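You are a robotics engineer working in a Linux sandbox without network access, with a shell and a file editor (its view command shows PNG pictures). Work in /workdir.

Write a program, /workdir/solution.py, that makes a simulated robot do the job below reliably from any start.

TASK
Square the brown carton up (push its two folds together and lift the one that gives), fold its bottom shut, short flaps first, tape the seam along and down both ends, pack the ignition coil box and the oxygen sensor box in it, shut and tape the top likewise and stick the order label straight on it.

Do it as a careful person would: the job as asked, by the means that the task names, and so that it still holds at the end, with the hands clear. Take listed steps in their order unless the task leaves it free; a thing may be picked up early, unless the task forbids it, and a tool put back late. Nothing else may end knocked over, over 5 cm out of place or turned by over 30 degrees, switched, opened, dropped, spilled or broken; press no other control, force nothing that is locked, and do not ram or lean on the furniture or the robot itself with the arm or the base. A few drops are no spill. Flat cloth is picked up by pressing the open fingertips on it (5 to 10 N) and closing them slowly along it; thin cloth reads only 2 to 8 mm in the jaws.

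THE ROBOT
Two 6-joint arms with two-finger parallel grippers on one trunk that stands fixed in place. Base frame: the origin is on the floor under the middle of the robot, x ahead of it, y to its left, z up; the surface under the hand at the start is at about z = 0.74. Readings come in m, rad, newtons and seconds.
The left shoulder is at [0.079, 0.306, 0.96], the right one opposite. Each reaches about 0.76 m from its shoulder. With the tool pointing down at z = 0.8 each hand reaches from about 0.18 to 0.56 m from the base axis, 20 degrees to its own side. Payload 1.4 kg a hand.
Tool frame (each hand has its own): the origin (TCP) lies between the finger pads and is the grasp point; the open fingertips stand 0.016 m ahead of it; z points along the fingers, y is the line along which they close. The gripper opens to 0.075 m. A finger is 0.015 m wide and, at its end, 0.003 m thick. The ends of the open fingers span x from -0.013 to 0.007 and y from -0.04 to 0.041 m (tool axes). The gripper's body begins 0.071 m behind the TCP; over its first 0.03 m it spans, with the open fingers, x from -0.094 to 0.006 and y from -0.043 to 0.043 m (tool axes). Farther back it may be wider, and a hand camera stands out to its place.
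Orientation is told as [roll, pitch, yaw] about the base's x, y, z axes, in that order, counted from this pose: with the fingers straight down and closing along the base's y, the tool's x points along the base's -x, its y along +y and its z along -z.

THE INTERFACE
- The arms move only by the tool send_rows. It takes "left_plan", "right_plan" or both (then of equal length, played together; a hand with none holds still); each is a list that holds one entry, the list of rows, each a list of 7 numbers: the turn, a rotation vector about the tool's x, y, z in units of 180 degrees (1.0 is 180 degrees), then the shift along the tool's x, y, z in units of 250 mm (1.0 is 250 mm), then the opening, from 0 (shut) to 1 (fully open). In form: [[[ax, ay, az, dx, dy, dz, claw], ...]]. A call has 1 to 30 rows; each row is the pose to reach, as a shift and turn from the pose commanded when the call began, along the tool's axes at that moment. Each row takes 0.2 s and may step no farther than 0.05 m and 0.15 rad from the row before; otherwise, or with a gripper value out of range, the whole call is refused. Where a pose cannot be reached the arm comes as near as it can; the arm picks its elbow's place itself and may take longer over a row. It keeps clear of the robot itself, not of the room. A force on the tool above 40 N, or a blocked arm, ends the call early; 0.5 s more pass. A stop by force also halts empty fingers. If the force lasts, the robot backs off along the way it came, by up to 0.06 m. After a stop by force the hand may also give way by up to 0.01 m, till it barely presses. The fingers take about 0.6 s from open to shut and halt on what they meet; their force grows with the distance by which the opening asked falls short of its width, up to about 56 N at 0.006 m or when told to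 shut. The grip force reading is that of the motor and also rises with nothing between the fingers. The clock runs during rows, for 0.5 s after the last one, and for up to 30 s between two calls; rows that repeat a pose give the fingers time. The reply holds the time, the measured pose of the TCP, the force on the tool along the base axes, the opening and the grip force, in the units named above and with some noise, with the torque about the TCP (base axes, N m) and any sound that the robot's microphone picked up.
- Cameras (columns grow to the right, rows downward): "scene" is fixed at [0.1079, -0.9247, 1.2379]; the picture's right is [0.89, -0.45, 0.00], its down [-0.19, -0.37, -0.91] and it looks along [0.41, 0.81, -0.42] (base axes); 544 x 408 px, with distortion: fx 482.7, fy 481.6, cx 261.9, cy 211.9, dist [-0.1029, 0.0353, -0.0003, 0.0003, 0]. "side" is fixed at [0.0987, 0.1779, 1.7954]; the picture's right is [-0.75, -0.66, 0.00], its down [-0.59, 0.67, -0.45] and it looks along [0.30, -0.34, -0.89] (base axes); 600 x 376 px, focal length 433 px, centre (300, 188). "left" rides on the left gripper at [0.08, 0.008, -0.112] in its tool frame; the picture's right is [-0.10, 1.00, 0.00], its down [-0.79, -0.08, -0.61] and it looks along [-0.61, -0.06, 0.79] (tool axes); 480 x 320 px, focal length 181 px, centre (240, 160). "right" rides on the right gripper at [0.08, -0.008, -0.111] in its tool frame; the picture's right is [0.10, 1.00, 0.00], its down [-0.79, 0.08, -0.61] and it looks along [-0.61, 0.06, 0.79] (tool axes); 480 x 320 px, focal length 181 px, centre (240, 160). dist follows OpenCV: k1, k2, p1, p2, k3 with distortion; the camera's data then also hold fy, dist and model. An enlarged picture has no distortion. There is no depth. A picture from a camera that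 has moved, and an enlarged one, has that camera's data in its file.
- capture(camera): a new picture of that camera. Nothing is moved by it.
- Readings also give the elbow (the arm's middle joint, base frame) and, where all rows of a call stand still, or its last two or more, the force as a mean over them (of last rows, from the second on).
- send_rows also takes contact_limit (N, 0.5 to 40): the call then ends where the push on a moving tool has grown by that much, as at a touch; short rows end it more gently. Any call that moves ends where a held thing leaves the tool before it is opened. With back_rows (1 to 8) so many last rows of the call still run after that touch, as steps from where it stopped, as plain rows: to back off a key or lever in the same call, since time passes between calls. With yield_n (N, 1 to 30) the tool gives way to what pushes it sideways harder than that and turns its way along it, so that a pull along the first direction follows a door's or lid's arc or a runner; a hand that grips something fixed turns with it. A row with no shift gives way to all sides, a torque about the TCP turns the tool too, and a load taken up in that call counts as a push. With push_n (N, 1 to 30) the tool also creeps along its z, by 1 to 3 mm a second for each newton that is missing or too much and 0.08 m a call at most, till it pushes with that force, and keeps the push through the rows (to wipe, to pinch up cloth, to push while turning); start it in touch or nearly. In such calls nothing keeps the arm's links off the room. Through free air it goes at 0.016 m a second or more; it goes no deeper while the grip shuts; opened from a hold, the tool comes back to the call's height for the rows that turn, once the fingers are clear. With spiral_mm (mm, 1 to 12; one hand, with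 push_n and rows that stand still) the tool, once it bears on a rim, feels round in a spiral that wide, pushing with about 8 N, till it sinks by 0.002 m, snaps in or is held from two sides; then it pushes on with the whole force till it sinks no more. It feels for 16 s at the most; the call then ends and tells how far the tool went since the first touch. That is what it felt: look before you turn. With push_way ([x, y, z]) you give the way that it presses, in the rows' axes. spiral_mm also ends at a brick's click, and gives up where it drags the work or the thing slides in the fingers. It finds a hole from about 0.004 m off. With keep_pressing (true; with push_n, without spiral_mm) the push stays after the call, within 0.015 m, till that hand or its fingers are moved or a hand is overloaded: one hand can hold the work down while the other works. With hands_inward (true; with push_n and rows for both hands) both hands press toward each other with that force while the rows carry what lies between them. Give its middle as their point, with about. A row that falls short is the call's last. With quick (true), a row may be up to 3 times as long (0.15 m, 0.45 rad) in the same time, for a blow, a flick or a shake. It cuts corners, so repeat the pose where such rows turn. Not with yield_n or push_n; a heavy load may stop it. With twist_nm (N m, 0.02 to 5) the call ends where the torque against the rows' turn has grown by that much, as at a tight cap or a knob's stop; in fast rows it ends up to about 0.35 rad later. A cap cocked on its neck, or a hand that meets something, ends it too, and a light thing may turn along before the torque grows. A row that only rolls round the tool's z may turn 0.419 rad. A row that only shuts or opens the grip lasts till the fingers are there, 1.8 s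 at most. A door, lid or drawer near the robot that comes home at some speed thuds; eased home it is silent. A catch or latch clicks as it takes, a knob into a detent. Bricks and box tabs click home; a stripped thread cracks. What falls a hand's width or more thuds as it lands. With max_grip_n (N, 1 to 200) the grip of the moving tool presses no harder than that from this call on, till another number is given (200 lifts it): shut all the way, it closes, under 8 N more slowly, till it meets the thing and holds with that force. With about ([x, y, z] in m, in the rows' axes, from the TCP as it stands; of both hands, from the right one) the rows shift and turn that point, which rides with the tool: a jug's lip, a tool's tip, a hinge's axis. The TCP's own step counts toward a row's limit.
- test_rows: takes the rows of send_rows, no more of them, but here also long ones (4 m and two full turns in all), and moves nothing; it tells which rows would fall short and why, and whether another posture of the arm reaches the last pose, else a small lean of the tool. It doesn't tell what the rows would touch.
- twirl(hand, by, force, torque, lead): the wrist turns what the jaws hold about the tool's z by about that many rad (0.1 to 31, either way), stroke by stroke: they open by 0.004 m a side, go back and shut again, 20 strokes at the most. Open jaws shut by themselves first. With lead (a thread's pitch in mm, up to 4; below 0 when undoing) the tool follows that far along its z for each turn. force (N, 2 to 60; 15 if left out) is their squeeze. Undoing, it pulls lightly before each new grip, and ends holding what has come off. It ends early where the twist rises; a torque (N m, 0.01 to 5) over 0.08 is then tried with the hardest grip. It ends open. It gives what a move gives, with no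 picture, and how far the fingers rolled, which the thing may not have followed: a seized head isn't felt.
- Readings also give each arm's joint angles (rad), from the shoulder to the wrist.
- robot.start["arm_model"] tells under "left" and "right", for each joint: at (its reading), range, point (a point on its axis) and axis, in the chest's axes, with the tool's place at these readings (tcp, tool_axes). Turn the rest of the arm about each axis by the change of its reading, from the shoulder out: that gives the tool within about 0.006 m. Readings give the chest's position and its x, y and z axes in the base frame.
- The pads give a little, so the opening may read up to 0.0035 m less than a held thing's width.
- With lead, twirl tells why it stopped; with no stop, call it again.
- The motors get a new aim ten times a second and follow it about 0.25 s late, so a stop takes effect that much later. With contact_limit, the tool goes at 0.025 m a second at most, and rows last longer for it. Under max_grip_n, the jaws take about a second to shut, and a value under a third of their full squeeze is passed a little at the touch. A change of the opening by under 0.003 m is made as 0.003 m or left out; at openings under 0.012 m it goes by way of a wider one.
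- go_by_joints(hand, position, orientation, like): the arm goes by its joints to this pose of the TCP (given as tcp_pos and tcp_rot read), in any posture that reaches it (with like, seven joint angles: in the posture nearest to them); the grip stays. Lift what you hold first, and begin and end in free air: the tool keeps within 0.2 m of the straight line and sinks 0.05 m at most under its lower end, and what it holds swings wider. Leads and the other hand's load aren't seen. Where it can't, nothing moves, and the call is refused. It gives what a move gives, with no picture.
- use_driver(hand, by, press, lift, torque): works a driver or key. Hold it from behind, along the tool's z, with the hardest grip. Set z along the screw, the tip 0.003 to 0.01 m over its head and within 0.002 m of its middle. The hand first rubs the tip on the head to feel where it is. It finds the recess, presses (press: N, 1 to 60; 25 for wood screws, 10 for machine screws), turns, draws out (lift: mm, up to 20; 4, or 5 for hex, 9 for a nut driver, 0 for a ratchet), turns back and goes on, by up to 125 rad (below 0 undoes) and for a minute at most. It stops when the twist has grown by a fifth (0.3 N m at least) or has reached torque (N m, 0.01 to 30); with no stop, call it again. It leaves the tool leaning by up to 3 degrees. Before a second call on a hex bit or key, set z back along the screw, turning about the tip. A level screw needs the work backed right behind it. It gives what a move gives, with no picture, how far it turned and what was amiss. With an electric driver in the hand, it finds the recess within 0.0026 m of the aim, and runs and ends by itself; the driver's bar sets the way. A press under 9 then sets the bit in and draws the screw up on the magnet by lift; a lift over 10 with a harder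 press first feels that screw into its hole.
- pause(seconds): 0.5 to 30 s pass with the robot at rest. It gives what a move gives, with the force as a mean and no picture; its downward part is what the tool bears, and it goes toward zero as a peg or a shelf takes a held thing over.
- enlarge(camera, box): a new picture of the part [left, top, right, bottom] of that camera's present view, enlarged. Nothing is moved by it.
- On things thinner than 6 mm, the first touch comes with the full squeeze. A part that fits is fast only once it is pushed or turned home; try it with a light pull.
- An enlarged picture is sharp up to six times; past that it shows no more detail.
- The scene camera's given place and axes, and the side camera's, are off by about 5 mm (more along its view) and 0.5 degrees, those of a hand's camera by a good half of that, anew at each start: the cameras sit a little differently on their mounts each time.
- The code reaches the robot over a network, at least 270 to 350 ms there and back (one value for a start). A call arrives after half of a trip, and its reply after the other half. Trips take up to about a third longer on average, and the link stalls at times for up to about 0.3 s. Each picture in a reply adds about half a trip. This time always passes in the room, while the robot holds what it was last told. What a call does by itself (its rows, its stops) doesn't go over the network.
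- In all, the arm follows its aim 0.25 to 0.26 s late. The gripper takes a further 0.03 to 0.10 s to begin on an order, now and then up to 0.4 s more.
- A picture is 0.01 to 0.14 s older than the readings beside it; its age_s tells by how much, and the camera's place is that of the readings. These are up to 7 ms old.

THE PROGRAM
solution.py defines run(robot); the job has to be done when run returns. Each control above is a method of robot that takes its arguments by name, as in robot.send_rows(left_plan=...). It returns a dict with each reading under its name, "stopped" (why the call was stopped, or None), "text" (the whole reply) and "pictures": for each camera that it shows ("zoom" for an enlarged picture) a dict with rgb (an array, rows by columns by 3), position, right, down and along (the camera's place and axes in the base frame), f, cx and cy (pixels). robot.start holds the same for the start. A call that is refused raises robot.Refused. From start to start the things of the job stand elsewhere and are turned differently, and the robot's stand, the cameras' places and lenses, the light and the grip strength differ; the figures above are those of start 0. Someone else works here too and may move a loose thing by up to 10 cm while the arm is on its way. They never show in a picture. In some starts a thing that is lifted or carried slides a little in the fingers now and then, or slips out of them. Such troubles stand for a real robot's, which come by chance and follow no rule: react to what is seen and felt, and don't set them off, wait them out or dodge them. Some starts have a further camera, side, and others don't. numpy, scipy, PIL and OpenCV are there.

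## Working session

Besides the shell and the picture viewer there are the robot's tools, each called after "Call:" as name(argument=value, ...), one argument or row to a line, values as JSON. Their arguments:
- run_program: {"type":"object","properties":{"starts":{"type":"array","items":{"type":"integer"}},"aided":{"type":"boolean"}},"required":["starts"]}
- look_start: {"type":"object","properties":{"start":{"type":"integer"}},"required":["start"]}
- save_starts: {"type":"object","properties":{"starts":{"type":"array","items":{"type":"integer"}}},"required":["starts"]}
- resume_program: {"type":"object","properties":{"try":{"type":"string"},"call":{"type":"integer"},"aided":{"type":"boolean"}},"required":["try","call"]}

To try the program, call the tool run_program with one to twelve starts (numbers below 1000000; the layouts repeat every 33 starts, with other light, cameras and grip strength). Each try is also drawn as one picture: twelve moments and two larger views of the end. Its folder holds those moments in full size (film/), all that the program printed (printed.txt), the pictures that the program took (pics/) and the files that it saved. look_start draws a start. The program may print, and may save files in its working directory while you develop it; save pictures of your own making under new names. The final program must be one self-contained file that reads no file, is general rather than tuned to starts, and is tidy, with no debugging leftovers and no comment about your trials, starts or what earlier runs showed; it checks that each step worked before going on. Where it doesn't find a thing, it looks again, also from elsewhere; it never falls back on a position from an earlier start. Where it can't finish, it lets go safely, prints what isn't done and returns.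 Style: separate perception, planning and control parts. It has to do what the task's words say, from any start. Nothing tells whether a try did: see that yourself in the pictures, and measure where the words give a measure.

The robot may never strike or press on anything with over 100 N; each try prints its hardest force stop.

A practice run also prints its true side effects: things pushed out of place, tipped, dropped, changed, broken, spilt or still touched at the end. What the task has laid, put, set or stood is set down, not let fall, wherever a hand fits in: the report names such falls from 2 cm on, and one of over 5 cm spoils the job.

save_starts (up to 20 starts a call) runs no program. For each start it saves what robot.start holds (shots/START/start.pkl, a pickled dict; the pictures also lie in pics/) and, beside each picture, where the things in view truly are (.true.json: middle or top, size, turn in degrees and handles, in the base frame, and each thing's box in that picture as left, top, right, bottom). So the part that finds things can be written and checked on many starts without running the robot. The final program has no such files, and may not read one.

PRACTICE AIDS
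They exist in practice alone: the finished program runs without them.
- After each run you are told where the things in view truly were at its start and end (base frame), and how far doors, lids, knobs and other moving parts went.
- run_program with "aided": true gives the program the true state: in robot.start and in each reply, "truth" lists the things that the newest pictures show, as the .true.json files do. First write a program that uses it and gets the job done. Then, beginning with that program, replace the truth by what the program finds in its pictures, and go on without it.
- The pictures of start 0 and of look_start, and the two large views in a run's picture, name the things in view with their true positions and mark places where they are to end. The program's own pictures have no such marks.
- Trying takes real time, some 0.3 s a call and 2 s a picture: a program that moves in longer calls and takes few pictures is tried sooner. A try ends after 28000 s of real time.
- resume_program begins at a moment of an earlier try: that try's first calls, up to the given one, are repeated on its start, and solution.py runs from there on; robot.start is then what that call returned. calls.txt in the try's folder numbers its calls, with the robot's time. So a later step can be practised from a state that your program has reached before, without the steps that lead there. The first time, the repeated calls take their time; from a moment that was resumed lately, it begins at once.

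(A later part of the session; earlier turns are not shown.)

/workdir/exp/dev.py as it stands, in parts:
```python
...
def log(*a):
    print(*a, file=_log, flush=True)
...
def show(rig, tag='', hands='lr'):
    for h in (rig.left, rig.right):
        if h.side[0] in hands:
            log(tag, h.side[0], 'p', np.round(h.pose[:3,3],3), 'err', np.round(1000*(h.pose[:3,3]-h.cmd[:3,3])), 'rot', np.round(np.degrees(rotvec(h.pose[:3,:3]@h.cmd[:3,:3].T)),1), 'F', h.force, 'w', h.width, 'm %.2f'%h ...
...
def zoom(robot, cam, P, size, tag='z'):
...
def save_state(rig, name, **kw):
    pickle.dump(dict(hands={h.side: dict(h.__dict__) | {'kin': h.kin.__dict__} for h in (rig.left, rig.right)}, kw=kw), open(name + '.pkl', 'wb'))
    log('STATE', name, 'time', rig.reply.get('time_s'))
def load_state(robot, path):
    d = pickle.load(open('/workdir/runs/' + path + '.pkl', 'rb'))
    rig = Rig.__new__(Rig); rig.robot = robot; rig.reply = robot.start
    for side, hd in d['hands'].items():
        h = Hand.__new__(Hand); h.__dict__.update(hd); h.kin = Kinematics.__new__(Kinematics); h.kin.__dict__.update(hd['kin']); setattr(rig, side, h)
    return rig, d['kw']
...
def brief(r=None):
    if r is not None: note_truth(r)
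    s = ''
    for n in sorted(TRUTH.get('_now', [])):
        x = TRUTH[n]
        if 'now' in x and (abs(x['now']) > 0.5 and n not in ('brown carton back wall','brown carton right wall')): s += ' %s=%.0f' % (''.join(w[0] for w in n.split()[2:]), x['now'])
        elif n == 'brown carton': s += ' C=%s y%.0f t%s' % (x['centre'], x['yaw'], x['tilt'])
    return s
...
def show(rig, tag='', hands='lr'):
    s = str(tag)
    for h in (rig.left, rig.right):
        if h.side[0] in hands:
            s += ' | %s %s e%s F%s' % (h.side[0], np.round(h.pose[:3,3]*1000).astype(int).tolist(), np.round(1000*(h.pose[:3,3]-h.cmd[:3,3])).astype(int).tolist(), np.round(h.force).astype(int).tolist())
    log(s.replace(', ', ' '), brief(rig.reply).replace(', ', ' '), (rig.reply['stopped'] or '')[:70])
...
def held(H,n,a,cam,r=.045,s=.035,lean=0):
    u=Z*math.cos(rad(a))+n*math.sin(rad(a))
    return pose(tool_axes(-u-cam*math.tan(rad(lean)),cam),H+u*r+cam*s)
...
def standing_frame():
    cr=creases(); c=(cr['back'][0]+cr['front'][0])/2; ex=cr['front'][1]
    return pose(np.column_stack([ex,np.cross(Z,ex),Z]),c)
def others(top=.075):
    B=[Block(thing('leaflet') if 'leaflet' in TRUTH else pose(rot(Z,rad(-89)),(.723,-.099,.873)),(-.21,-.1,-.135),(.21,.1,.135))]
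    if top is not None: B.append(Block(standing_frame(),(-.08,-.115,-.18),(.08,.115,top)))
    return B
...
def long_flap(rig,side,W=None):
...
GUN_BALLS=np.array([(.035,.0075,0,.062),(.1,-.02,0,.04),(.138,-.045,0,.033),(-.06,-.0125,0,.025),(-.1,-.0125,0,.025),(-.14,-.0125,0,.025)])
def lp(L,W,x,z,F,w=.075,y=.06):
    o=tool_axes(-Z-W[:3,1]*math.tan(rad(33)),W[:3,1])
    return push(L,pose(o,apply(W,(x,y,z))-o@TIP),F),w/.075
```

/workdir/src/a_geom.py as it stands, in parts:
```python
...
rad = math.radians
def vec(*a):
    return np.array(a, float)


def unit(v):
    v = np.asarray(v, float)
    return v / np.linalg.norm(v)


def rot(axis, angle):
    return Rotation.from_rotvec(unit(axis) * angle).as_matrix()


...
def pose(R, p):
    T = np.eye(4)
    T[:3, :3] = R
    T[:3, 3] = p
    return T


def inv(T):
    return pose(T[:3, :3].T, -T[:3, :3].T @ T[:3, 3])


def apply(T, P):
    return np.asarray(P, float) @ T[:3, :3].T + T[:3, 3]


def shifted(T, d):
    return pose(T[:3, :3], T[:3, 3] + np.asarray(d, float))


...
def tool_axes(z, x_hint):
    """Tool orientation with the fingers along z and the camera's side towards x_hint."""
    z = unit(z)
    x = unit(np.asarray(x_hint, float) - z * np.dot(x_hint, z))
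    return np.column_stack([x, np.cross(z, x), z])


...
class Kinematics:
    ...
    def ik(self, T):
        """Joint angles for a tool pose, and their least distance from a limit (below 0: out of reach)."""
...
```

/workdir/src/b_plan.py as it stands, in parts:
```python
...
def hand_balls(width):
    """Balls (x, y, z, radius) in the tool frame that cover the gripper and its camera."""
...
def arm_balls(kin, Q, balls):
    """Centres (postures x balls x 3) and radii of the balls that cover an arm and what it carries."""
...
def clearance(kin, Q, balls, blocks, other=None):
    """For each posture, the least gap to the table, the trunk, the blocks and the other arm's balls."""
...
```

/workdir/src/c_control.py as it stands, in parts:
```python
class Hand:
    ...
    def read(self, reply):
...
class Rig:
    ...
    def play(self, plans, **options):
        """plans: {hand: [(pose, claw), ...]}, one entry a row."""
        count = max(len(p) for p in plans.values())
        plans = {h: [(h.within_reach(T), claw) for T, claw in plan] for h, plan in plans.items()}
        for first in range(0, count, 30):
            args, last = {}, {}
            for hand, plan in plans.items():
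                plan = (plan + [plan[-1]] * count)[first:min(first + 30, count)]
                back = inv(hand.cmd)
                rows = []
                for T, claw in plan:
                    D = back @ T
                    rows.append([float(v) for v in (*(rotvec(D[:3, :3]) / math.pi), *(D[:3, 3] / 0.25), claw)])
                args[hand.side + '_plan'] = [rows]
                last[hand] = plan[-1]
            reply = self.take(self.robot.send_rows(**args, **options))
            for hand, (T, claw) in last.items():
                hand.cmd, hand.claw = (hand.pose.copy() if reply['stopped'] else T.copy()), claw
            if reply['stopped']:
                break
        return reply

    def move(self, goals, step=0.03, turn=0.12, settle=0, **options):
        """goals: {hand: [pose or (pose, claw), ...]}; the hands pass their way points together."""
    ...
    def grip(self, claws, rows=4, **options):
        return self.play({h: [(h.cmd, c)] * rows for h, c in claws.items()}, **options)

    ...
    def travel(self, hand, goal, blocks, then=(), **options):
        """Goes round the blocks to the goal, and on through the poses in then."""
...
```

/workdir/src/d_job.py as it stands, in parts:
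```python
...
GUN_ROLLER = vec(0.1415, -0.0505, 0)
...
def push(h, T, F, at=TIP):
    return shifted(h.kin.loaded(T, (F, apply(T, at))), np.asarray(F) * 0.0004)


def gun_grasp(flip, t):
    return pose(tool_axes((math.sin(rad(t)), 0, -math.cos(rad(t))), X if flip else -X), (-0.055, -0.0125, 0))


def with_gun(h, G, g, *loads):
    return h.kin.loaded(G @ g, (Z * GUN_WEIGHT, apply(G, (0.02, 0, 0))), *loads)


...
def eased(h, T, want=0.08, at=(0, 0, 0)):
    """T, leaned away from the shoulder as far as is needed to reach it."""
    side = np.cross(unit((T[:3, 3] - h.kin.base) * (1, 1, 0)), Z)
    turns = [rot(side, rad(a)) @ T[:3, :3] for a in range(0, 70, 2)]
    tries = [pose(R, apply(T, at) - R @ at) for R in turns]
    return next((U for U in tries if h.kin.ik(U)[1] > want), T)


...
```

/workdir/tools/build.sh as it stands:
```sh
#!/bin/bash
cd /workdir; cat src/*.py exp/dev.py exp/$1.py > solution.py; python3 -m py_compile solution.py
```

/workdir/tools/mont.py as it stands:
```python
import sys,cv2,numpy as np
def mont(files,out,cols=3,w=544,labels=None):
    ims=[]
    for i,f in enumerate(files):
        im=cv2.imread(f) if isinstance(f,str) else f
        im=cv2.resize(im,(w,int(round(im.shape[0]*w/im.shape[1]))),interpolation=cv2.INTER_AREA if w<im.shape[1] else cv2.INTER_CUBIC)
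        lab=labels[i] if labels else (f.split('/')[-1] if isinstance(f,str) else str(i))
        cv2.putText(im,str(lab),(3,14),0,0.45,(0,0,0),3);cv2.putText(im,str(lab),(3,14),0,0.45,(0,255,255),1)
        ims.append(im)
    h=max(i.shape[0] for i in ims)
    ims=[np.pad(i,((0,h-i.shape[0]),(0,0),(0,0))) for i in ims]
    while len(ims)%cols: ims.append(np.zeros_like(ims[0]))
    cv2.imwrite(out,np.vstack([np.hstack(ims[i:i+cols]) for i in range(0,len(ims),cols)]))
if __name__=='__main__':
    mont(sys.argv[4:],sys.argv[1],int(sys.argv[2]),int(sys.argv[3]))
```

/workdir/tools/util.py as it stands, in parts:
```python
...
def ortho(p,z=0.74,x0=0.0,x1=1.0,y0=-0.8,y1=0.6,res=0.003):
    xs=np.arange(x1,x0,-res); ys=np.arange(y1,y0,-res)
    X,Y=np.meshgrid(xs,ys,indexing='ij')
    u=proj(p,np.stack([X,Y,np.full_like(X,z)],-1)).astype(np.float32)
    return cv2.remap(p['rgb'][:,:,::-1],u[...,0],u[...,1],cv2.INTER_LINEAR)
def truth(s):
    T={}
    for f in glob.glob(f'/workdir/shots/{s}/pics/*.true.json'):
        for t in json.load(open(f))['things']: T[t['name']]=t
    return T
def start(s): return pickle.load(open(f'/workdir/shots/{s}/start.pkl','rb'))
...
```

View /workdir/view/a.png

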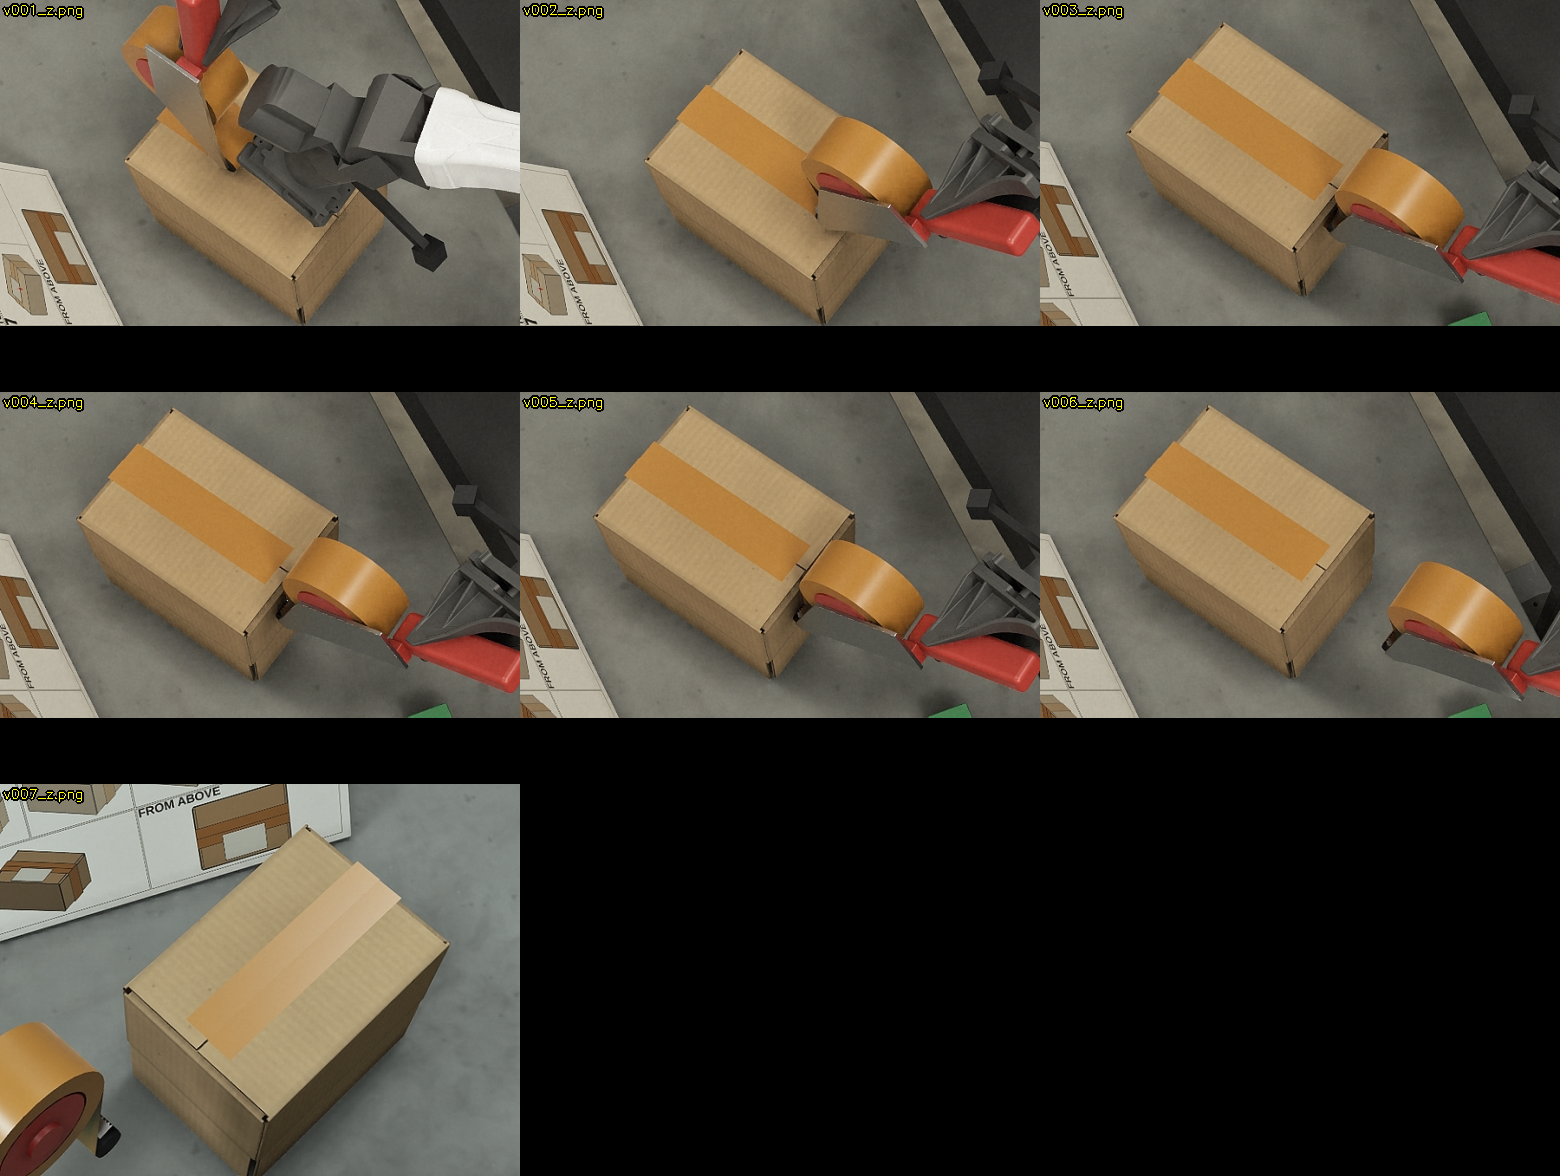

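```bash
cd /workdir
cat tools/kin.py; python3 -c "
import sys; sys.path.insert(0,'tools')
from util import *
for s in range(33):
    T=truth(s); f=lambda n:(('%.2f %.2f %4d'%(*T[n]['centre'][:2],T[n]['yaw'])) if n in T else '-'*14)
    print('%2d'%s,' | '.join(f(n) for n in ('brown carton','leaflet','label feeder','ignition coil box','oxygen sensor box')), list(start(s)['pictures'])[-1:] , np.round(start(s)['pictures']['scene']['position'],2))
"
```

```text
import sys; sys.path.insert(0,'/workdir/tools')
from util import *
exec(open('/workdir/src/a_geom.py').read())
np.set_printoptions(precision=3,suppress=True,linewidth=200)
_s=start(5); K={h:Kinematics(_s['arm_model'][h],np.array(_s['chest position'])) for h in('left','right')}
 0 -------------- | -------------- | -------------- | 0.30 0.01  -84 | 0.48 0.00 -116 ['side'] [ 0.11 -0.92  1.24]
 1 0.51 -0.19 -119 | -------------- | -------------- | 0.45 0.08 -153 | 0.69 -0.01 -177 ['side'] [0.19 0.24 2.18]
 2 -------------- | -------------- | -------------- | 0.46 0.00  -40 | 0.50 0.16   51 ['side'] [0.06 0.15 2.15]
 3 -------------- | -------------- | 0.55 0.23  -89 | 0.39 0.32  121 | 0.35 0.15   93 ['side'] [-0.06 -0.71  1.08]
 4 0.41 0.03 -101 | -------------- | 0.64 0.28  -64 | 0.36 0.20 -164 | 0.57 0.15   10 ['side'] [ 0.26 -1.22  1.21]
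 5 0.42 -0.18  -85 | -------------- | -------------- | 0.30 0.12  -90 | 0.51 0.05 -115 ['side'] [-0.15 -0.75  1.21]
 6 0.46 0.01  -81 | -------------- | 0.65 0.22  -94 | 0.45 0.22   29 | 0.65 0.10 -155 ['side'] [ 0.1  -0.8   1.05]
 7 -------------- | -------------- | 0.56 0.13  -93 | 0.33 0.00   90 | 0.45 -0.02 -178 ['side'] [ 0.1  -0.95  1.06]
 8 0.45 -0.28 -105 | -------------- | -------------- | 0.39 0.08   89 | 0.48 -0.07  127 ['side'] [-0.18 -0.75  1.21]
 9 0.46 -0.29 -115 | -------------- | -------------- | 0.35 0.02   74 | 0.47 0.01  106 ['side'] [-0.42 -1.1   1.12]
10 0.36 -0.16  -91 | -------------- | 0.51 0.23  -80 | 0.34 0.23  -71 | 0.37 0.06   12 ['side'] [0.06 0.13 1.84]
11 0.35 -0.04  -67 | -------------- | 0.52 0.26  -81 | 0.28 0.22  -95 | 0.37 0.21  -94 ['side'] [-0.01 -1.17  1.41]
12 0.39 -0.10  -59 | -------------- | 0.47 0.29  -61 | 0.31 0.17  -70 | 0.48 0.10  153 ['side'] [ 0.01 -0.73  1.23]
13 0.41 -0.15 -106 | 0.72 -0.10  -89 | 0.46 0.24  -83 | 0.54 0.07  -91 | 0.32 0.15   83 ['side'] [0.09 0.06 1.72]
14 -------------- | -------------- | 0.64 0.23  -90 | 0.43 0.17   11 | 0.60 0.10 -152 ['side'] [ 0.02 -1.15  1.09]
15 0.49 -0.12  -96 | -------------- | -------------- | 0.29 0.04  -91 | 0.42 0.16  -53 ['side'] [-0.01 -0.8   1.1 ]
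16 0.44 -0.10  -83 | -------------- | -------------- | 0.46 0.22  170 | 0.40 0.09  -17 ['side'] [ 0.02 -0.82  1.23]
17 0.49 -0.17  -70 | -------------- | -------------- | 0.50 0.12 -113 | 0.67 -0.00 -137 ['side'] [ 0.07 -0.8   1.27]
18 0.31 -0.07  -62 | -------------- | -------------- | 0.49 0.07 -155 | 0.33 0.15   57 ['side'] [ 0.35 -0.89  1.21]
19 -------------- | -------------- | -------------- | 0.41 0.01   77 | 0.47 0.22  108 ['side'] [-0.06 -1.15  1.43]
20 -------------- | -------------- | 0.51 0.30  -81 | 0.37 0.20 -102 | 0.57 0.10 -164 ['side'] [0.04 1.15 1.25]
21 -------------- | 0.70 -0.37  -94 | -------------- | 0.28 0.03 -103 | 0.44 0.03   38 ['side'] [-0.07 -1.26  1.33]
22 0.40 -0.01  -69 | -------------- | -------------- | 0.28 0.24  -96 | 0.49 0.22 -107 ['side'] [ 0.07 -0.91  1.16]
23 -------------- | -------------- | -------------- | 0.49 0.03  -32 | 0.45 0.25   20 ['side'] [ 0.34 -0.1   1.86]
24 0.46 -0.14  -12 | -------------- | 0.62 0.09  -92 | 0.38 0.10  -92 | 0.52 0.09  -91 ['side'] [ 0.11 -0.8   1.22]
25 0.43 -0.24 -113 | -------------- | -------------- | 0.43 0.20  117 | 0.42 -0.03 -132 ['side'] [ 0.05 -0.07  2.2 ]
26 0.47 -0.14  -99 | -------------- | -------------- | 0.43 0.09  173 | 0.44 0.21  152 ['side'] [-0.1  -0.69  1.17]
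27 0.40 -0.16 -106 | -------------- | 0.48 0.21  -96 | 0.32 0.12 -111 | 0.52 0.07 -163 ['side'] [0.08 0.68 1.17]
28 0.48 -0.09  -64 | -------------- | -------------- | 0.39 0.19  -91 | 0.52 0.22  -10 ['side'] [ 0.34 -0.83  1.06]
29 0.50 -0.28  -89 | -------------- | 0.49 0.13  -99 | 0.36 -0.03   23 | 0.60 -0.01 -169 ['side'] [-0.15 -1.24  1.28]
30 0.34 -0.05  -76 | -------------- | -------------- | 0.23 0.16  -77 | 0.38 0.15  -54 ['side'] [ 0.17 -0.89  1.06]
31 0.47 -0.26 -105 | -------------- | -------------- | 0.40 0.09  -75 | 0.39 -0.08   -4 ['side'] [-0.22 -0.69  1.25]
32 0.51 -0.09 -114 | -------------- | 0.62 0.25 -114 | 0.43 0.26  -26 | 0.44 0.10    0 ['side'] [0.21 0.81 1.11]
```

```bash
cd /workdir && python3 -c "
import sys; sys.path.insert(0,'tools')
from util import *
ims=[]
for s in range(33):
    P=start(s)['pictures']
    p=P['scene'] if P['scene']['position'][2]>1.6 else P['side']
    for k in('position','right','down','along'): p[k]=np.array(p[k])
    im=ortho(p,x0=.1,x1=.95,y0=-.85,y1=.55,res=.0044).copy()
    for x in (.2,.4,.6,.8):
        for y in (-.6,-.4,-.2,0,.2,.4): cv2.circle(im,(int((.55-y)/.0044),int((.95-x)/.0044)),1,(0,255,255),-1)
    cv2.putText(im,str(s),(2,14),0,.5,(0,255,0),2); ims.append(im)
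ims+= [ims[0]*0]*2
cv2.imwrite('view/layouts.png',np.vstack([np.hstack(ims[i:i+5]) for i in range(0,35,5)]))
"
```

```text
(no output)
```

View /workdir/view/layouts.png

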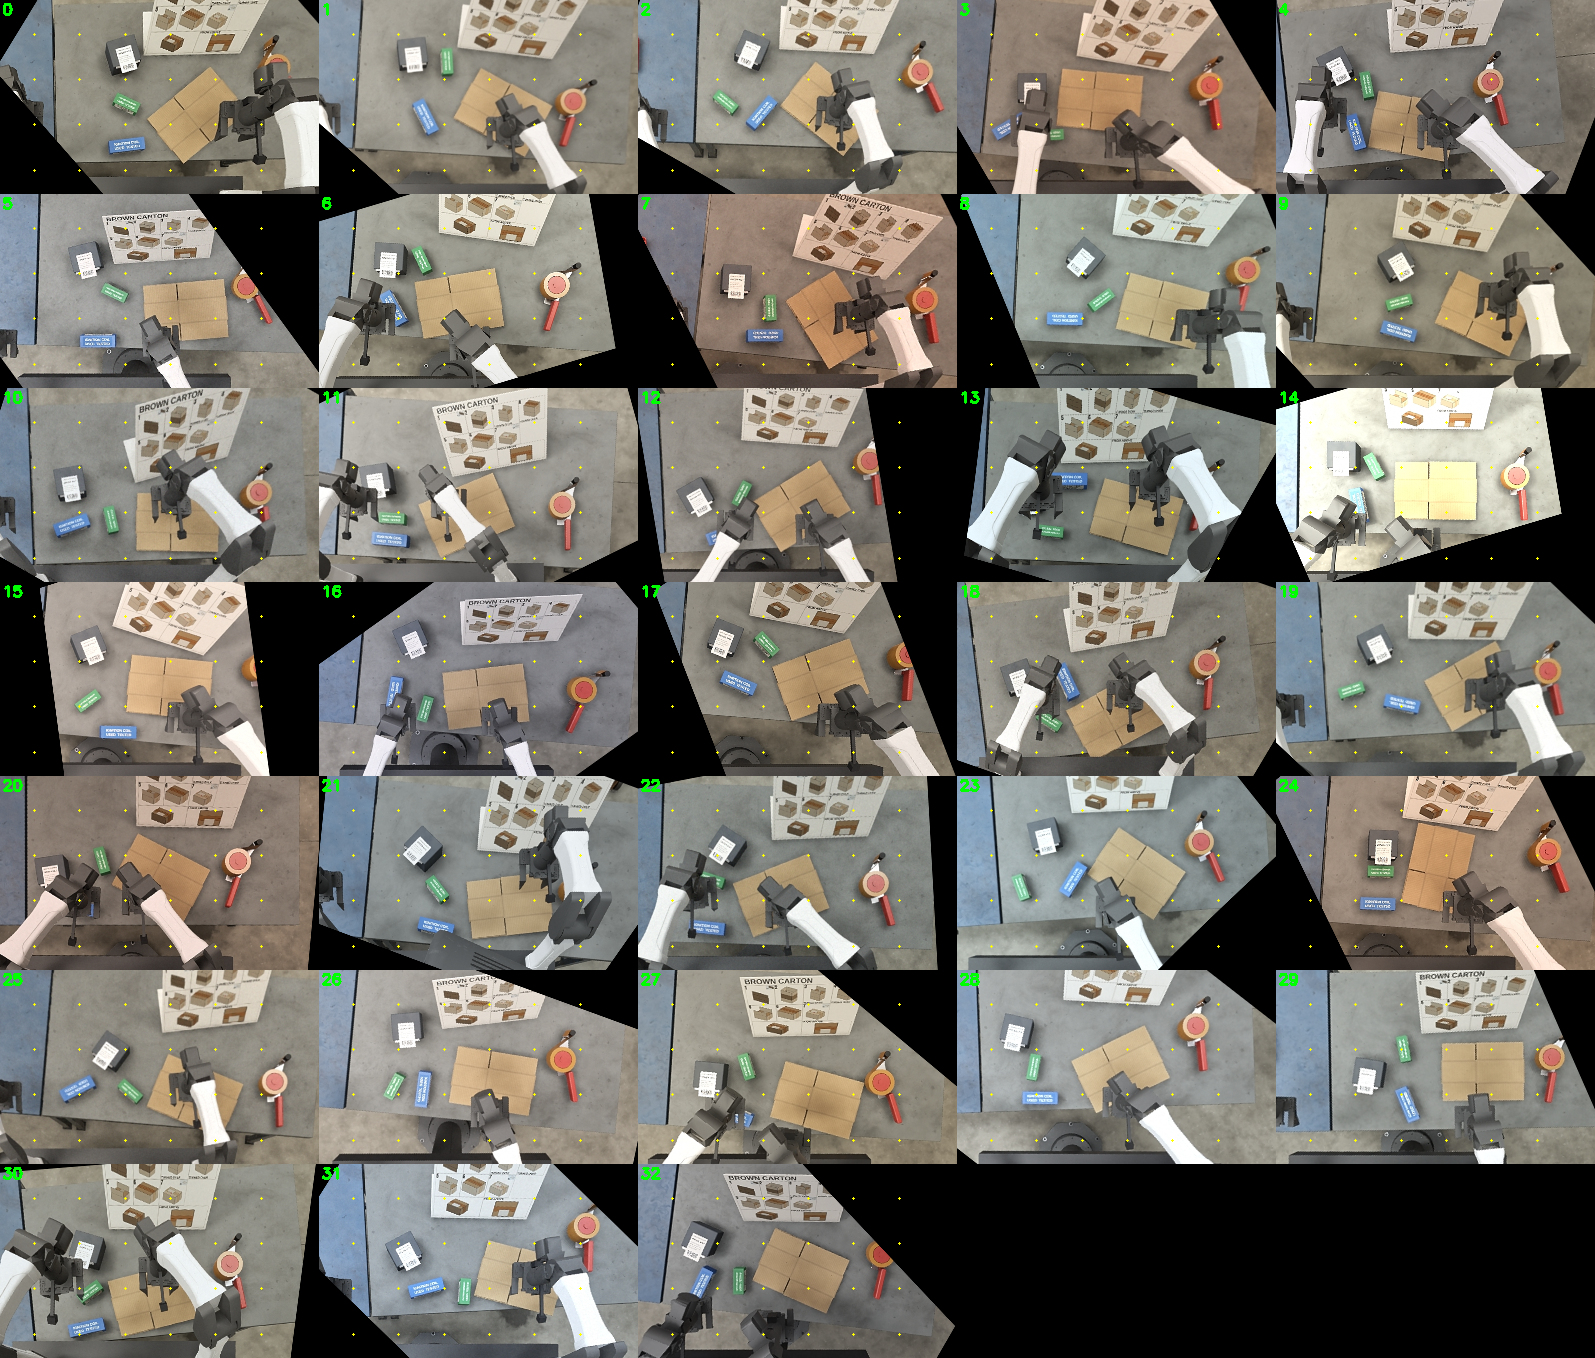

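```bash
cd /workdir && cat > tools/holdsearch.py <<'E'
import sys; sys.path.insert(0,'/workdir/tools')
from kin import *
exec(open('/workdir/src/b_plan.py').read())
TIP=vec(.002,0,.016)
GB=np.array([(.035,.0075,0,.062),(.1,-.02,0,.04),(.138,-.045,0,.033),(-.06,-.0125,0,.022),(-.1,-.0125,0,.022),(-.135,-.0125,0,.022)])
def gunpose(c,phi,s,z,lam):
    w=vec(math.cos(phi),math.sin(phi),0); u=np.cross(Z,w)
    gx=-Z*math.cos(lam)-u*math.sin(lam); R=np.column_stack([gx,np.cross(-w,gx),-w])
    return pose(R,vec(*c,z)+u*s-R@vec(.1415,-.0505,0))
def grasp(t,x=-.055): return pose(tool_axes((math.sin(rad(t)),0,-math.cos(rad(t))),X),(x,-.0125,0))
def holds(c,phi,top):
    w=vec(math.cos(phi),math.sin(phi),0); u=np.cross(Z,w); out=[]
    for a in (-.055,.055):
      for s in (-.05,0,.05):
        p=vec(*c,top)+w*a+u*s; d=unit((p-K['left'].base)*(1,1,0)); n=np.cross(Z,d)
        for tilt in (15,30,42,55,65):
          for side in (0,-25,-45):
            z=unit(-Z+d*math.tan(rad(tilt))+n*math.tan(rad(side)))
            for roll in (-90,-45,0,45,90):
                o=tool_axes(z,-d)@rot(Z,rad(roll)); T=pose(o,p-o@TIP); q,m=K['left'].ik(T)
                if m>.08: out.append((q,(a,s,tilt,side,roll)))
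    return out
if __name__=='__main__':
  for t in (0,15,30):
   g=grasp(t); balls=np.vstack([hand_balls(.022),np.c_[apply(inv(g),GB[:,:3]),GB[:,3]]])
   for c in ((.40,-.15),(.40,-.05),(.44,-.15),(.44,-.05),(.44,.03),(.48,-.1),(.48,0)):
    row=[]
    for phi in (0,20,35,50,65,80):
      worst=[]
      for top in (.919,.848):
        best=(-9,)
        Q=[K['right'].ik(gunpose(c,rad(phi),s,top+dz,rad(l))@g) for s,dz,l in ((-.125,-.05,-3),(-.125,.02,0),(0,.012,20))]
        if min(m for q,m in Q)<.03: worst.append((-8,)); continue
        H=holds(c,rad(phi),top)
        for lam in (50,60,72,85):
            Q=[K['right'].ik(gunpose(c,rad(phi),s,top+dz,rad(lam))@g) for s,dz in ((.13,.02),(.13,-.05))]
            if min(m for q,m in Q)<.03 or not H: continue
            Qr=np.array([q for q,m in Q])
            if clearance(K['right'],Qr,balls,[]).min()<.01: continue
            P,r=arm_balls(K['right'],Qr,balls)
            cl=clearance(K['left'],np.array([h[0] for h in H]),hand_balls(0),[],(P.reshape(1,-1,3),np.tile(r,2)))
            i=cl.argmax(); best=max(best,(round(cl[i],3),lam,H[i][1]))
        worst.append(best)
      row.append('%d:%s'%(phi,'/'.join('-' if w[0]<-1 else '%d(%d)'%(w[0]*1000,w[1]) for w in worst)))
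    print(t,c,'  '.join(row))
E
time python3 tools/holdsearch.py
```

```text
0 (0.4, -0.15) 0:38(85)/29(72)  20:21(85)/10(60)  35:32(85)/23(50)  50:89(60)/74(50)  65:113(50)/-  80:-/-
0 (0.4, -0.05) 0:-7(50)/36(60)  20:-6(72)/-1(50)  35:5(60)/14(50)  50:48(50)/48(50)  65:106(50)/106(50)  80:141(50)/-
0 (0.44, -0.15) 0:42(85)/49(85)  20:26(85)/7(60)  35:37(85)/24(60)  50:81(60)/74(50)  65:104(50)/-  80:131(50)/-
0 (0.44, -0.05) 0:-5(50)/17(50)  20:4(72)/-1(60)  35:16(85)/20(60)  50:37(50)/48(50)  65:103(72)/98(50)  80:133(50)/-
0 (0.44, 0.03) 0:-/-  20:0(60)/1(50)  35:-4(60)/5(50)  50:2(60)/14(50)  65:58(50)/60(50)  80:128(72)/106(50)
0 (0.48, -0.1) 0:3(60)/54(72)  20:23(85)/-5(60)  35:24(85)/16(60)  50:49(72)/50(50)  65:106(60)/-  80:130(50)/-
0 (0.48, 0) 0:-/-  20:29(85)/22(72)  35:4(85)/12(60)  50:24(85)/22(60)  65:69(50)/74(50)  80:-/106(50)
15 (0.4, -0.15) 0:44(85)/48(85)  20:-2(85)/6(60)  35:29(72)/34(60)  50:83(50)/74(50)  65:125(60)/-  80:-/-
15 (0.4, -0.05) 0:-/-  20:-17(85)/-20(50)  35:-4(72)/5(50)  50:48(50)/48(50)  65:-/-  80:141(50)/-
15 (0.44, -0.15) 0:51(85)/18(72)  20:8(85)/2(72)  35:29(85)/24(60)  50:81(60)/80(60)  65:126(72)/-  80:-/-
15 (0.44, -0.05) 0:-/-  20:6(85)/3(72)  35:2(85)/7(60)  50:37(50)/48(50)  65:103(60)/98(50)  80:-/106(50)
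15 (0.44, 0.03) 0:-/-  20:-/-  35:-4(85)/-20(50)  50:0(60)/8(50)  65:58(50)/60(50)  80:-/106(60)
15 (0.48, -0.1) 0:-/-  20:14(85)/14(72)  35:12(85)/21(72)  50:52(85)/53(60)  65:-/97(60)  80:-/-
15 (0.48, 0) 0:-/-  20:-/-17(50)  35:-9(72)/-8(50)  50:19(60)/22(50)  65:-/74(50)  80:-/-
30 (0.4, -0.15) 0:-/-  20:-38(50)/-27(50)  35:18(50)/27(60)  50:83(50)/74(50)  65:-/-  80:-/-
30 (0.4, -0.05) 0:-/-  20:-/-  35:-14(50)/-13(50)  50:48(50)/48(50)  65:-/-  80:-/-
30 (0.44, -0.15) 0:-/-  20:-28(72)/-7(72)  35:22(85)/26(72)  50:81(60)/80(60)  65:-/103(50)  80:-/-
30 (0.44, -0.05) 0:-/-  20:-/-  35:-17(85)/-15(50)  50:37(50)/46(50)  65:-/98(50)  80:-/-
30 (0.44, 0.03) 0:-/-  20:-/-  35:-/-  50:-2(50)/-4(50)  65:-/60(50)  80:-/-
30 (0.48, -0.1) 0:-/-  20:-/-33(60)  35:-11(85)/-3(60)  50:-/53(60)  65:-/-  80:-/-
30 (0.48, 0) 0:-/-  20:-/-  35:-18(85)/-17(72)  50:-/16(50)  65:-/-  80:-/-
real	0m8.128s
user	0m7.930s
sys	0m0.336s
```

```bash
cd /workdir
cat >> exp/dev.py <<'E'
def take_gun(rig,G):
    R=rig.right; g=gun_grasp(1,15); R.claw=1
    rig.travel(R,eased(R,shifted(G@g,Z*.08)),others(),[shifted(G@g,-Z*.004)]); show(rig,'gun','r')
    rig.grip({R:0},max_grip_n=200); log(R.width)
    g=inv(G)@R.pose; g[2,3]=0
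    rig.move({R:[with_gun(R,shifted(G,Z*.06),g)]},step=.015)
    R.load=np.c_[apply(inv(g),GUN_BALLS[:,:3]),GUN_BALLS[:,3]]
    return g
def drop_gun(rig,G,g):
    R=rig.right
    rig.travel(R,with_gun(R,shifted(G,Z*.06),g),others(),[with_gun(R,shifted(G,Z*.01),g)]); rig.move({R:[shifted(G@g,-Z*.002)]},step=.01)
    rig.grip({R:1}); R.load=np.zeros((0,4)); rig.move({R:[eased(R,shifted(R.cmd,Z*.08))]})
def straddle(rig,W):
    L=rig.left; L.claw=1
    rig.travel(L,lp(L,W,-.005,.1,0*Z)[0],others(.06),[lp(L,W,-.005,.045,0*Z)]); show(rig,'pre','l')
    rig.move({L:[lp(L,W,-.005,z,-V*Z,w) for z,V,w in ((.038,3,.065),(.03,7,.05),(.022,11,.04),(.012,15,.033),(.004,19,.03))]},step=.008); show(rig,'shut','l')
def tape(rig,W,g,look):
    L,R=rig.left,rig.right; phi=math.atan2(W[1,0],W[0,0]); ex,ey=W[:3,0],W[:3,1]; z0=W[2,3]
    def T(s,z,lam,fu=0,fz=0):
        G=gunpose(W[:2,3],phi,s,z0+z,rad(lam)); F=ey*fu+Z*fz
        return shifted(with_gun(R,G,g,(F,apply(G,GUN_ROLLER))),F*.0004)
    def go(*ws,**k):
        rig.move({R:[T(*w) for w in ws]},step=.008,turn=.06,**k); G=R.pose@inv(g)
        u=inv(W)[:3,:3]@G[:3,0]
        log(ws[-1],'roller',np.round(1000*apply(inv(W),apply(G,GUN_ROLLER))),'lean %.0f'%math.degrees(math.atan2(-u[1],-u[2])),R.force,brief(rig.reply)[:36])
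    rig.travel(R,T(-.15,-.02,-3),others(.01),[T(-.14,-.06,-3)])
    go((-.121,-.06,-3,6)); go((-.121,-.012,-3,6))
    go((-.125,-.012,-3),(-.125,.018,0),(-.10,.02,3)); go((-.10,.014,3,0,-5))
    go((-.01,.014,5,0,-5)); look()
    o=tool_axes(-Z-ey*math.tan(rad(30))-ex*math.tan(rad(22)),ey)
    def hold(z,F): return push(L,pose(o,apply(W,(.058,-.02,z))-o@TIP),F),0
    rig.move({L:[lp(L,W,-.005,.008,0*Z,.03),lp(L,W,.0,.04,0*Z,.03),lp(L,W,.09,.04,0*Z,.0,.04),hold(.03,0*Z),hold(.002,-3*Z),hold(.002,-18*Z)]},step=.015); show(rig,'hold','l')
    go((.05,.014,25,0,-5),(.103,.014,48,0,-5)); look()
    go((.10,.02,50),(.13,.02,54),(.13,-.014,56))
    rig.move({L:[hold(.002,-18*Z+2*ey)]})
    go((.121,-.014,56,-6)); go((.121,-.06,56,-6)); look()
    go((.121,-.06,46,-6)); go((.121,-.06,38,-6)); go((.121,-.06,30,-6))
    rig.move({L:[hold(.002,-18*Z)]})
    go((.15,-.05,35),(.15,.06,30),(.05,.09,15)); 
    rig.move({L:[hold(.002,0*Z),hold(.05,0*Z),(shifted(hold(.06,0*Z)[0],ex*.08+ey*.08),0)]},step=.015); show(rig,'off','l')
E
cat > exp/e19.py <<'E'
def run(robot):
    global robot_; robot_=robot
    rig,kw=load_state(robot,'039_start13/short'); L,R=rig.left,rig.right
    look=lambda: zoom(robot,'side',(.42,-.13,.87),0.5)
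    look()
    G=pose(rot(Z,rad(34)),(.471,-.592,.769)); g=take_gun(rig,G)
    look()
    W=pose(rot(Z,rad(52)),(.41,-.15,.917))
    long_flap(rig,'back',W); look()
    long_flap(rig,'front',W); look()
    W=standing_frame(); log(W[:3,3])
    straddle(rig,W); look(); W=standing_frame()
    save_state(rig,'shut',g=g,W=W)
    tape(rig,W,g,look)
    drop_gun(rig,G,g); look(); zoom(robot,'scene',(.42,-.13,.87),0.4)
    save_state(rig,'taped')
E
tools/build.sh e19; python3 tools/dry.py 13 039_start13/short; grep route /tmp/dry/log.txt
```

```text
call ['60']
DRY FAIL AssertionError()
  695 tape(rig,W,g,look)
  673 rig.move({L:[lp(L,W,-.005,.008,0*Z,.03),lp(L,W,.0,.04,0*Z,.03),lp(L,W,.09,.04,0*Z,.0,.04),hold(.03,0*Z),hold(.002,-3*Z),hold(.002,-18*Z)]},step=.015);
  316 return self.play(plans, **options)
      route right [0.021 0.093] 0.041
      route left [0.131 0.026] 0.041
      route left [0.005 0.032] 0.037
      route left [0.004 0.038] 0.045
      route right [0.057 0.025] 0.042
```

```bash
cd /workdir && sed -i 's|\*(D\[:3, 3\] / 0.25), claw)\])|*(D[:3, 3] / 0.25), min(1, max(0, claw)))])|' src/c_control.py && tools/build.sh e19; python3 tools/dry.py 13 039_start13/short; grep route /tmp/dry/log.txt; grep -o ' m .*' /tmp/dry/log.txt | head
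```

```text
call ['60']
DRY FAIL RuntimeError('left hand cannot reach [ 0.4261 -0.0308  0.9433] (array([ 0.5866,  1.1485,  0.24  ,  1.612 ,  0.9713, -0.6162]), -0.086472873777107)')
  695 tape(rig,W,g,look)
  681 rig.move({L:[hold(.002,0*Z),hold(.05,0*Z),(shifted(hold(.06,0*Z)[0],ex*.08+ey*.08),0)]},step=.015); show(rig,'off','l')
  316 return self.play(plans, **options)
      route right [0.021 0.093] 0.041
      route left [0.131 0.026] 0.041
      route left [0.005 0.032] 0.037
      route left [0.004 0.038] 0.045
      route right [0.057 0.025] 0.042
```

```bash
cd /workdir && sed -i 's|o=tool_axes(-Z-ey\*math.tan(rad(30))-ex\*math.tan(rad(22)),ey)|o=tool_axes(-Z-ey*math.tan(rad(40))-ex*math.tan(rad(22)),ey)|; s|(shifted(hold(.06,0\*Z)\[0\],ex\*.08+ey\*.08),0)|(eased(L,shifted(hold(.06,0*Z)[0],ex*.03+ey*.12)),0)|' exp/dev.py && tools/build.sh e19; python3 tools/dry.py 13 039_start13/short; grep route /tmp/dry/log.txt
```

```text
call ['60']
dry ok 58 calls 176 s
      route right [0.021 0.093] 0.041
      route left [0.131 0.026] 0.041
      route left [0.005 0.032] 0.037
      route left [0.004 0.038] 0.045
      route right [0.057 0.025] 0.042
      route right [0.018 0.057] 0.045
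```

Call:
resume_program(
  try="039_start13",
  call=60,
  aided=true,
)

```text
start 13: the program ran to its end; ended at 360 s after 61 calls; force stops 0; side effects: none; picture: runs/045_start13/film.png
truly, at the start (base frame, m): brown carton middle [0.407, -0.147, 0.742], turned -106.0 degrees; ignition coil box middle [0.535, 0.071, 0.762], turned -91.0 degrees; brown carton inside top [0.364, -0.134, 0.818], turned -106.0 degrees; oxygen sensor box middle [0.316, 0.153, 0.76], turned 83.0 degrees; order label middle [0.425, 0.237, 0.815], turned -83.0 degrees; brown carton front bottom flap middle [0.322, -0.122, 0.742], turned to 0.0 degrees (shut 90.0, open 0.0); brown carton left bottom flap middle [0.334, -0.094, 0.748], turned to 0.0 degrees (shut 90.0, open 0.0); brown carton left wall middle [0.416, -0.118, 0.748], turned to 2.0 degrees (shut 90.0, open 0.0); brown carton back wall middle [0.365, -0.291, 0.751], turned to 178.0 degrees (shut 90.0, open 0.0); brown carton back bottom flap middle [0.28, -0.266, 0.751], turned to 0.0 degrees (shut 90.0, open 0.0); brown carton front top flap middle [0.492, -0.172, 0.742], turned to 0.0 degrees (shut 90.0, open 0.0); brown carton left top flap middle [0.497, -0.142, 0.748], turned to 0.0 degrees (shut 90.0, open 0.0); brown carton back top flap middle [0.45, -0.316, 0.751], turned to 0.0 degrees (shut 90.0, open 0.0); label feeder middle [0.458, 0.241, 0.777], turned -83.0 degrees; red tape gun middle [0.473, -0.476, 0.769], turned -15.0 degrees; leaflet middle [0.723, -0.099, 0.873], turned -89.0 degrees
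truly, at the end (base frame, m): brown carton middle [0.346, -0.189, 0.866], turned -30.0 degrees; ignition coil box middle [0.319, 0.307, 0.762], turned -92.0 degrees; brown carton inside top [0.385, -0.123, 0.911], turned -30.0 degrees; oxygen sensor box middle [0.316, 0.153, 0.76], turned 83.0 degrees; order label middle [0.425, 0.237, 0.815], turned -83.0 degrees; red tape gun middle [0.642, -0.435, 0.789], turned 120.0 degrees; brown carton front bottom flap middle [0.35, -0.182, 0.954], turned to 12.6 degrees (shut 90.0, open 0.0); brown carton left bottom flap middle [0.325, -0.087, 0.915], turned to 86.8 degrees (shut 90.0, open 0.0); brown carton left wall middle [0.292, -0.068, 0.866], turned to 90.4 degrees (shut 90.0, open 0.0); brown carton back bottom flap middle [0.409, -0.079, 0.945], turned to 43.8 degrees (shut 90.0, open 0.0); brown carton right bottom flap middle [0.443, -0.158, 0.916], turned to 85.9 degrees (shut 90.0, open 0.0); brown carton right wall middle [0.476, -0.177, 0.866], turned to 90.4 degrees (shut 90.0, open 0.0); brown carton back wall middle [0.423, -0.056, 0.866], turned to 89.6 degrees (shut 90.0, open 0.0); brown carton left top flap middle [0.293, -0.069, 0.782], turned to 1.0 degrees (shut 90.0, open 0.0); brown carton front top flap middle [0.346, -0.189, 0.778], turned to 0.3 degrees (shut 90.0, open 0.0); brown carton right top flap middle [0.476, -0.177, 0.782], turned to -0.0 degrees (shut 90.0, open 0.0)
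truly, parts that move: brown carton front bottom flap turns from 90 (shut) to 0 (open) degrees: 0 at the start, -0.5 to 29.5 on the way, 12.6 at the end; brown carton left bottom flap turns from 90 (shut) to 0 (open) degrees: 0 at the start, 0 to 95 on the way, 86.8 at the end; brown carton left wall turns from 90 (shut) to 0 (open) degrees: 2 at the start, 2 to 90.7 on the way, 90.4 at the end; brown carton back wall turns from 90 (shut) to 0 (open) degrees: 178 at the start, 89.3 to 178 on the way, 89.6 at the end; brown carton back bottom flap turns from 90 (shut) to 0 (open) degrees: 0 at the start, -1.3 to 78.4 on the way, 43.8 at the end; brown carton front top flap turns from 90 (shut) to 0 (open) degrees: 0 at the start, 0 to 0.6 on the way, 0.3 at the end; brown carton left top flap turns from 90 (shut) to 0 (open) degrees: 0 at the start, 0 to 1 on the way, 1 at the end; brown carton back top flap turns from 90 (shut) to 0 (open) degrees: 0 at the start, 0 to 2.3 on the way, 1.5 at the end
```

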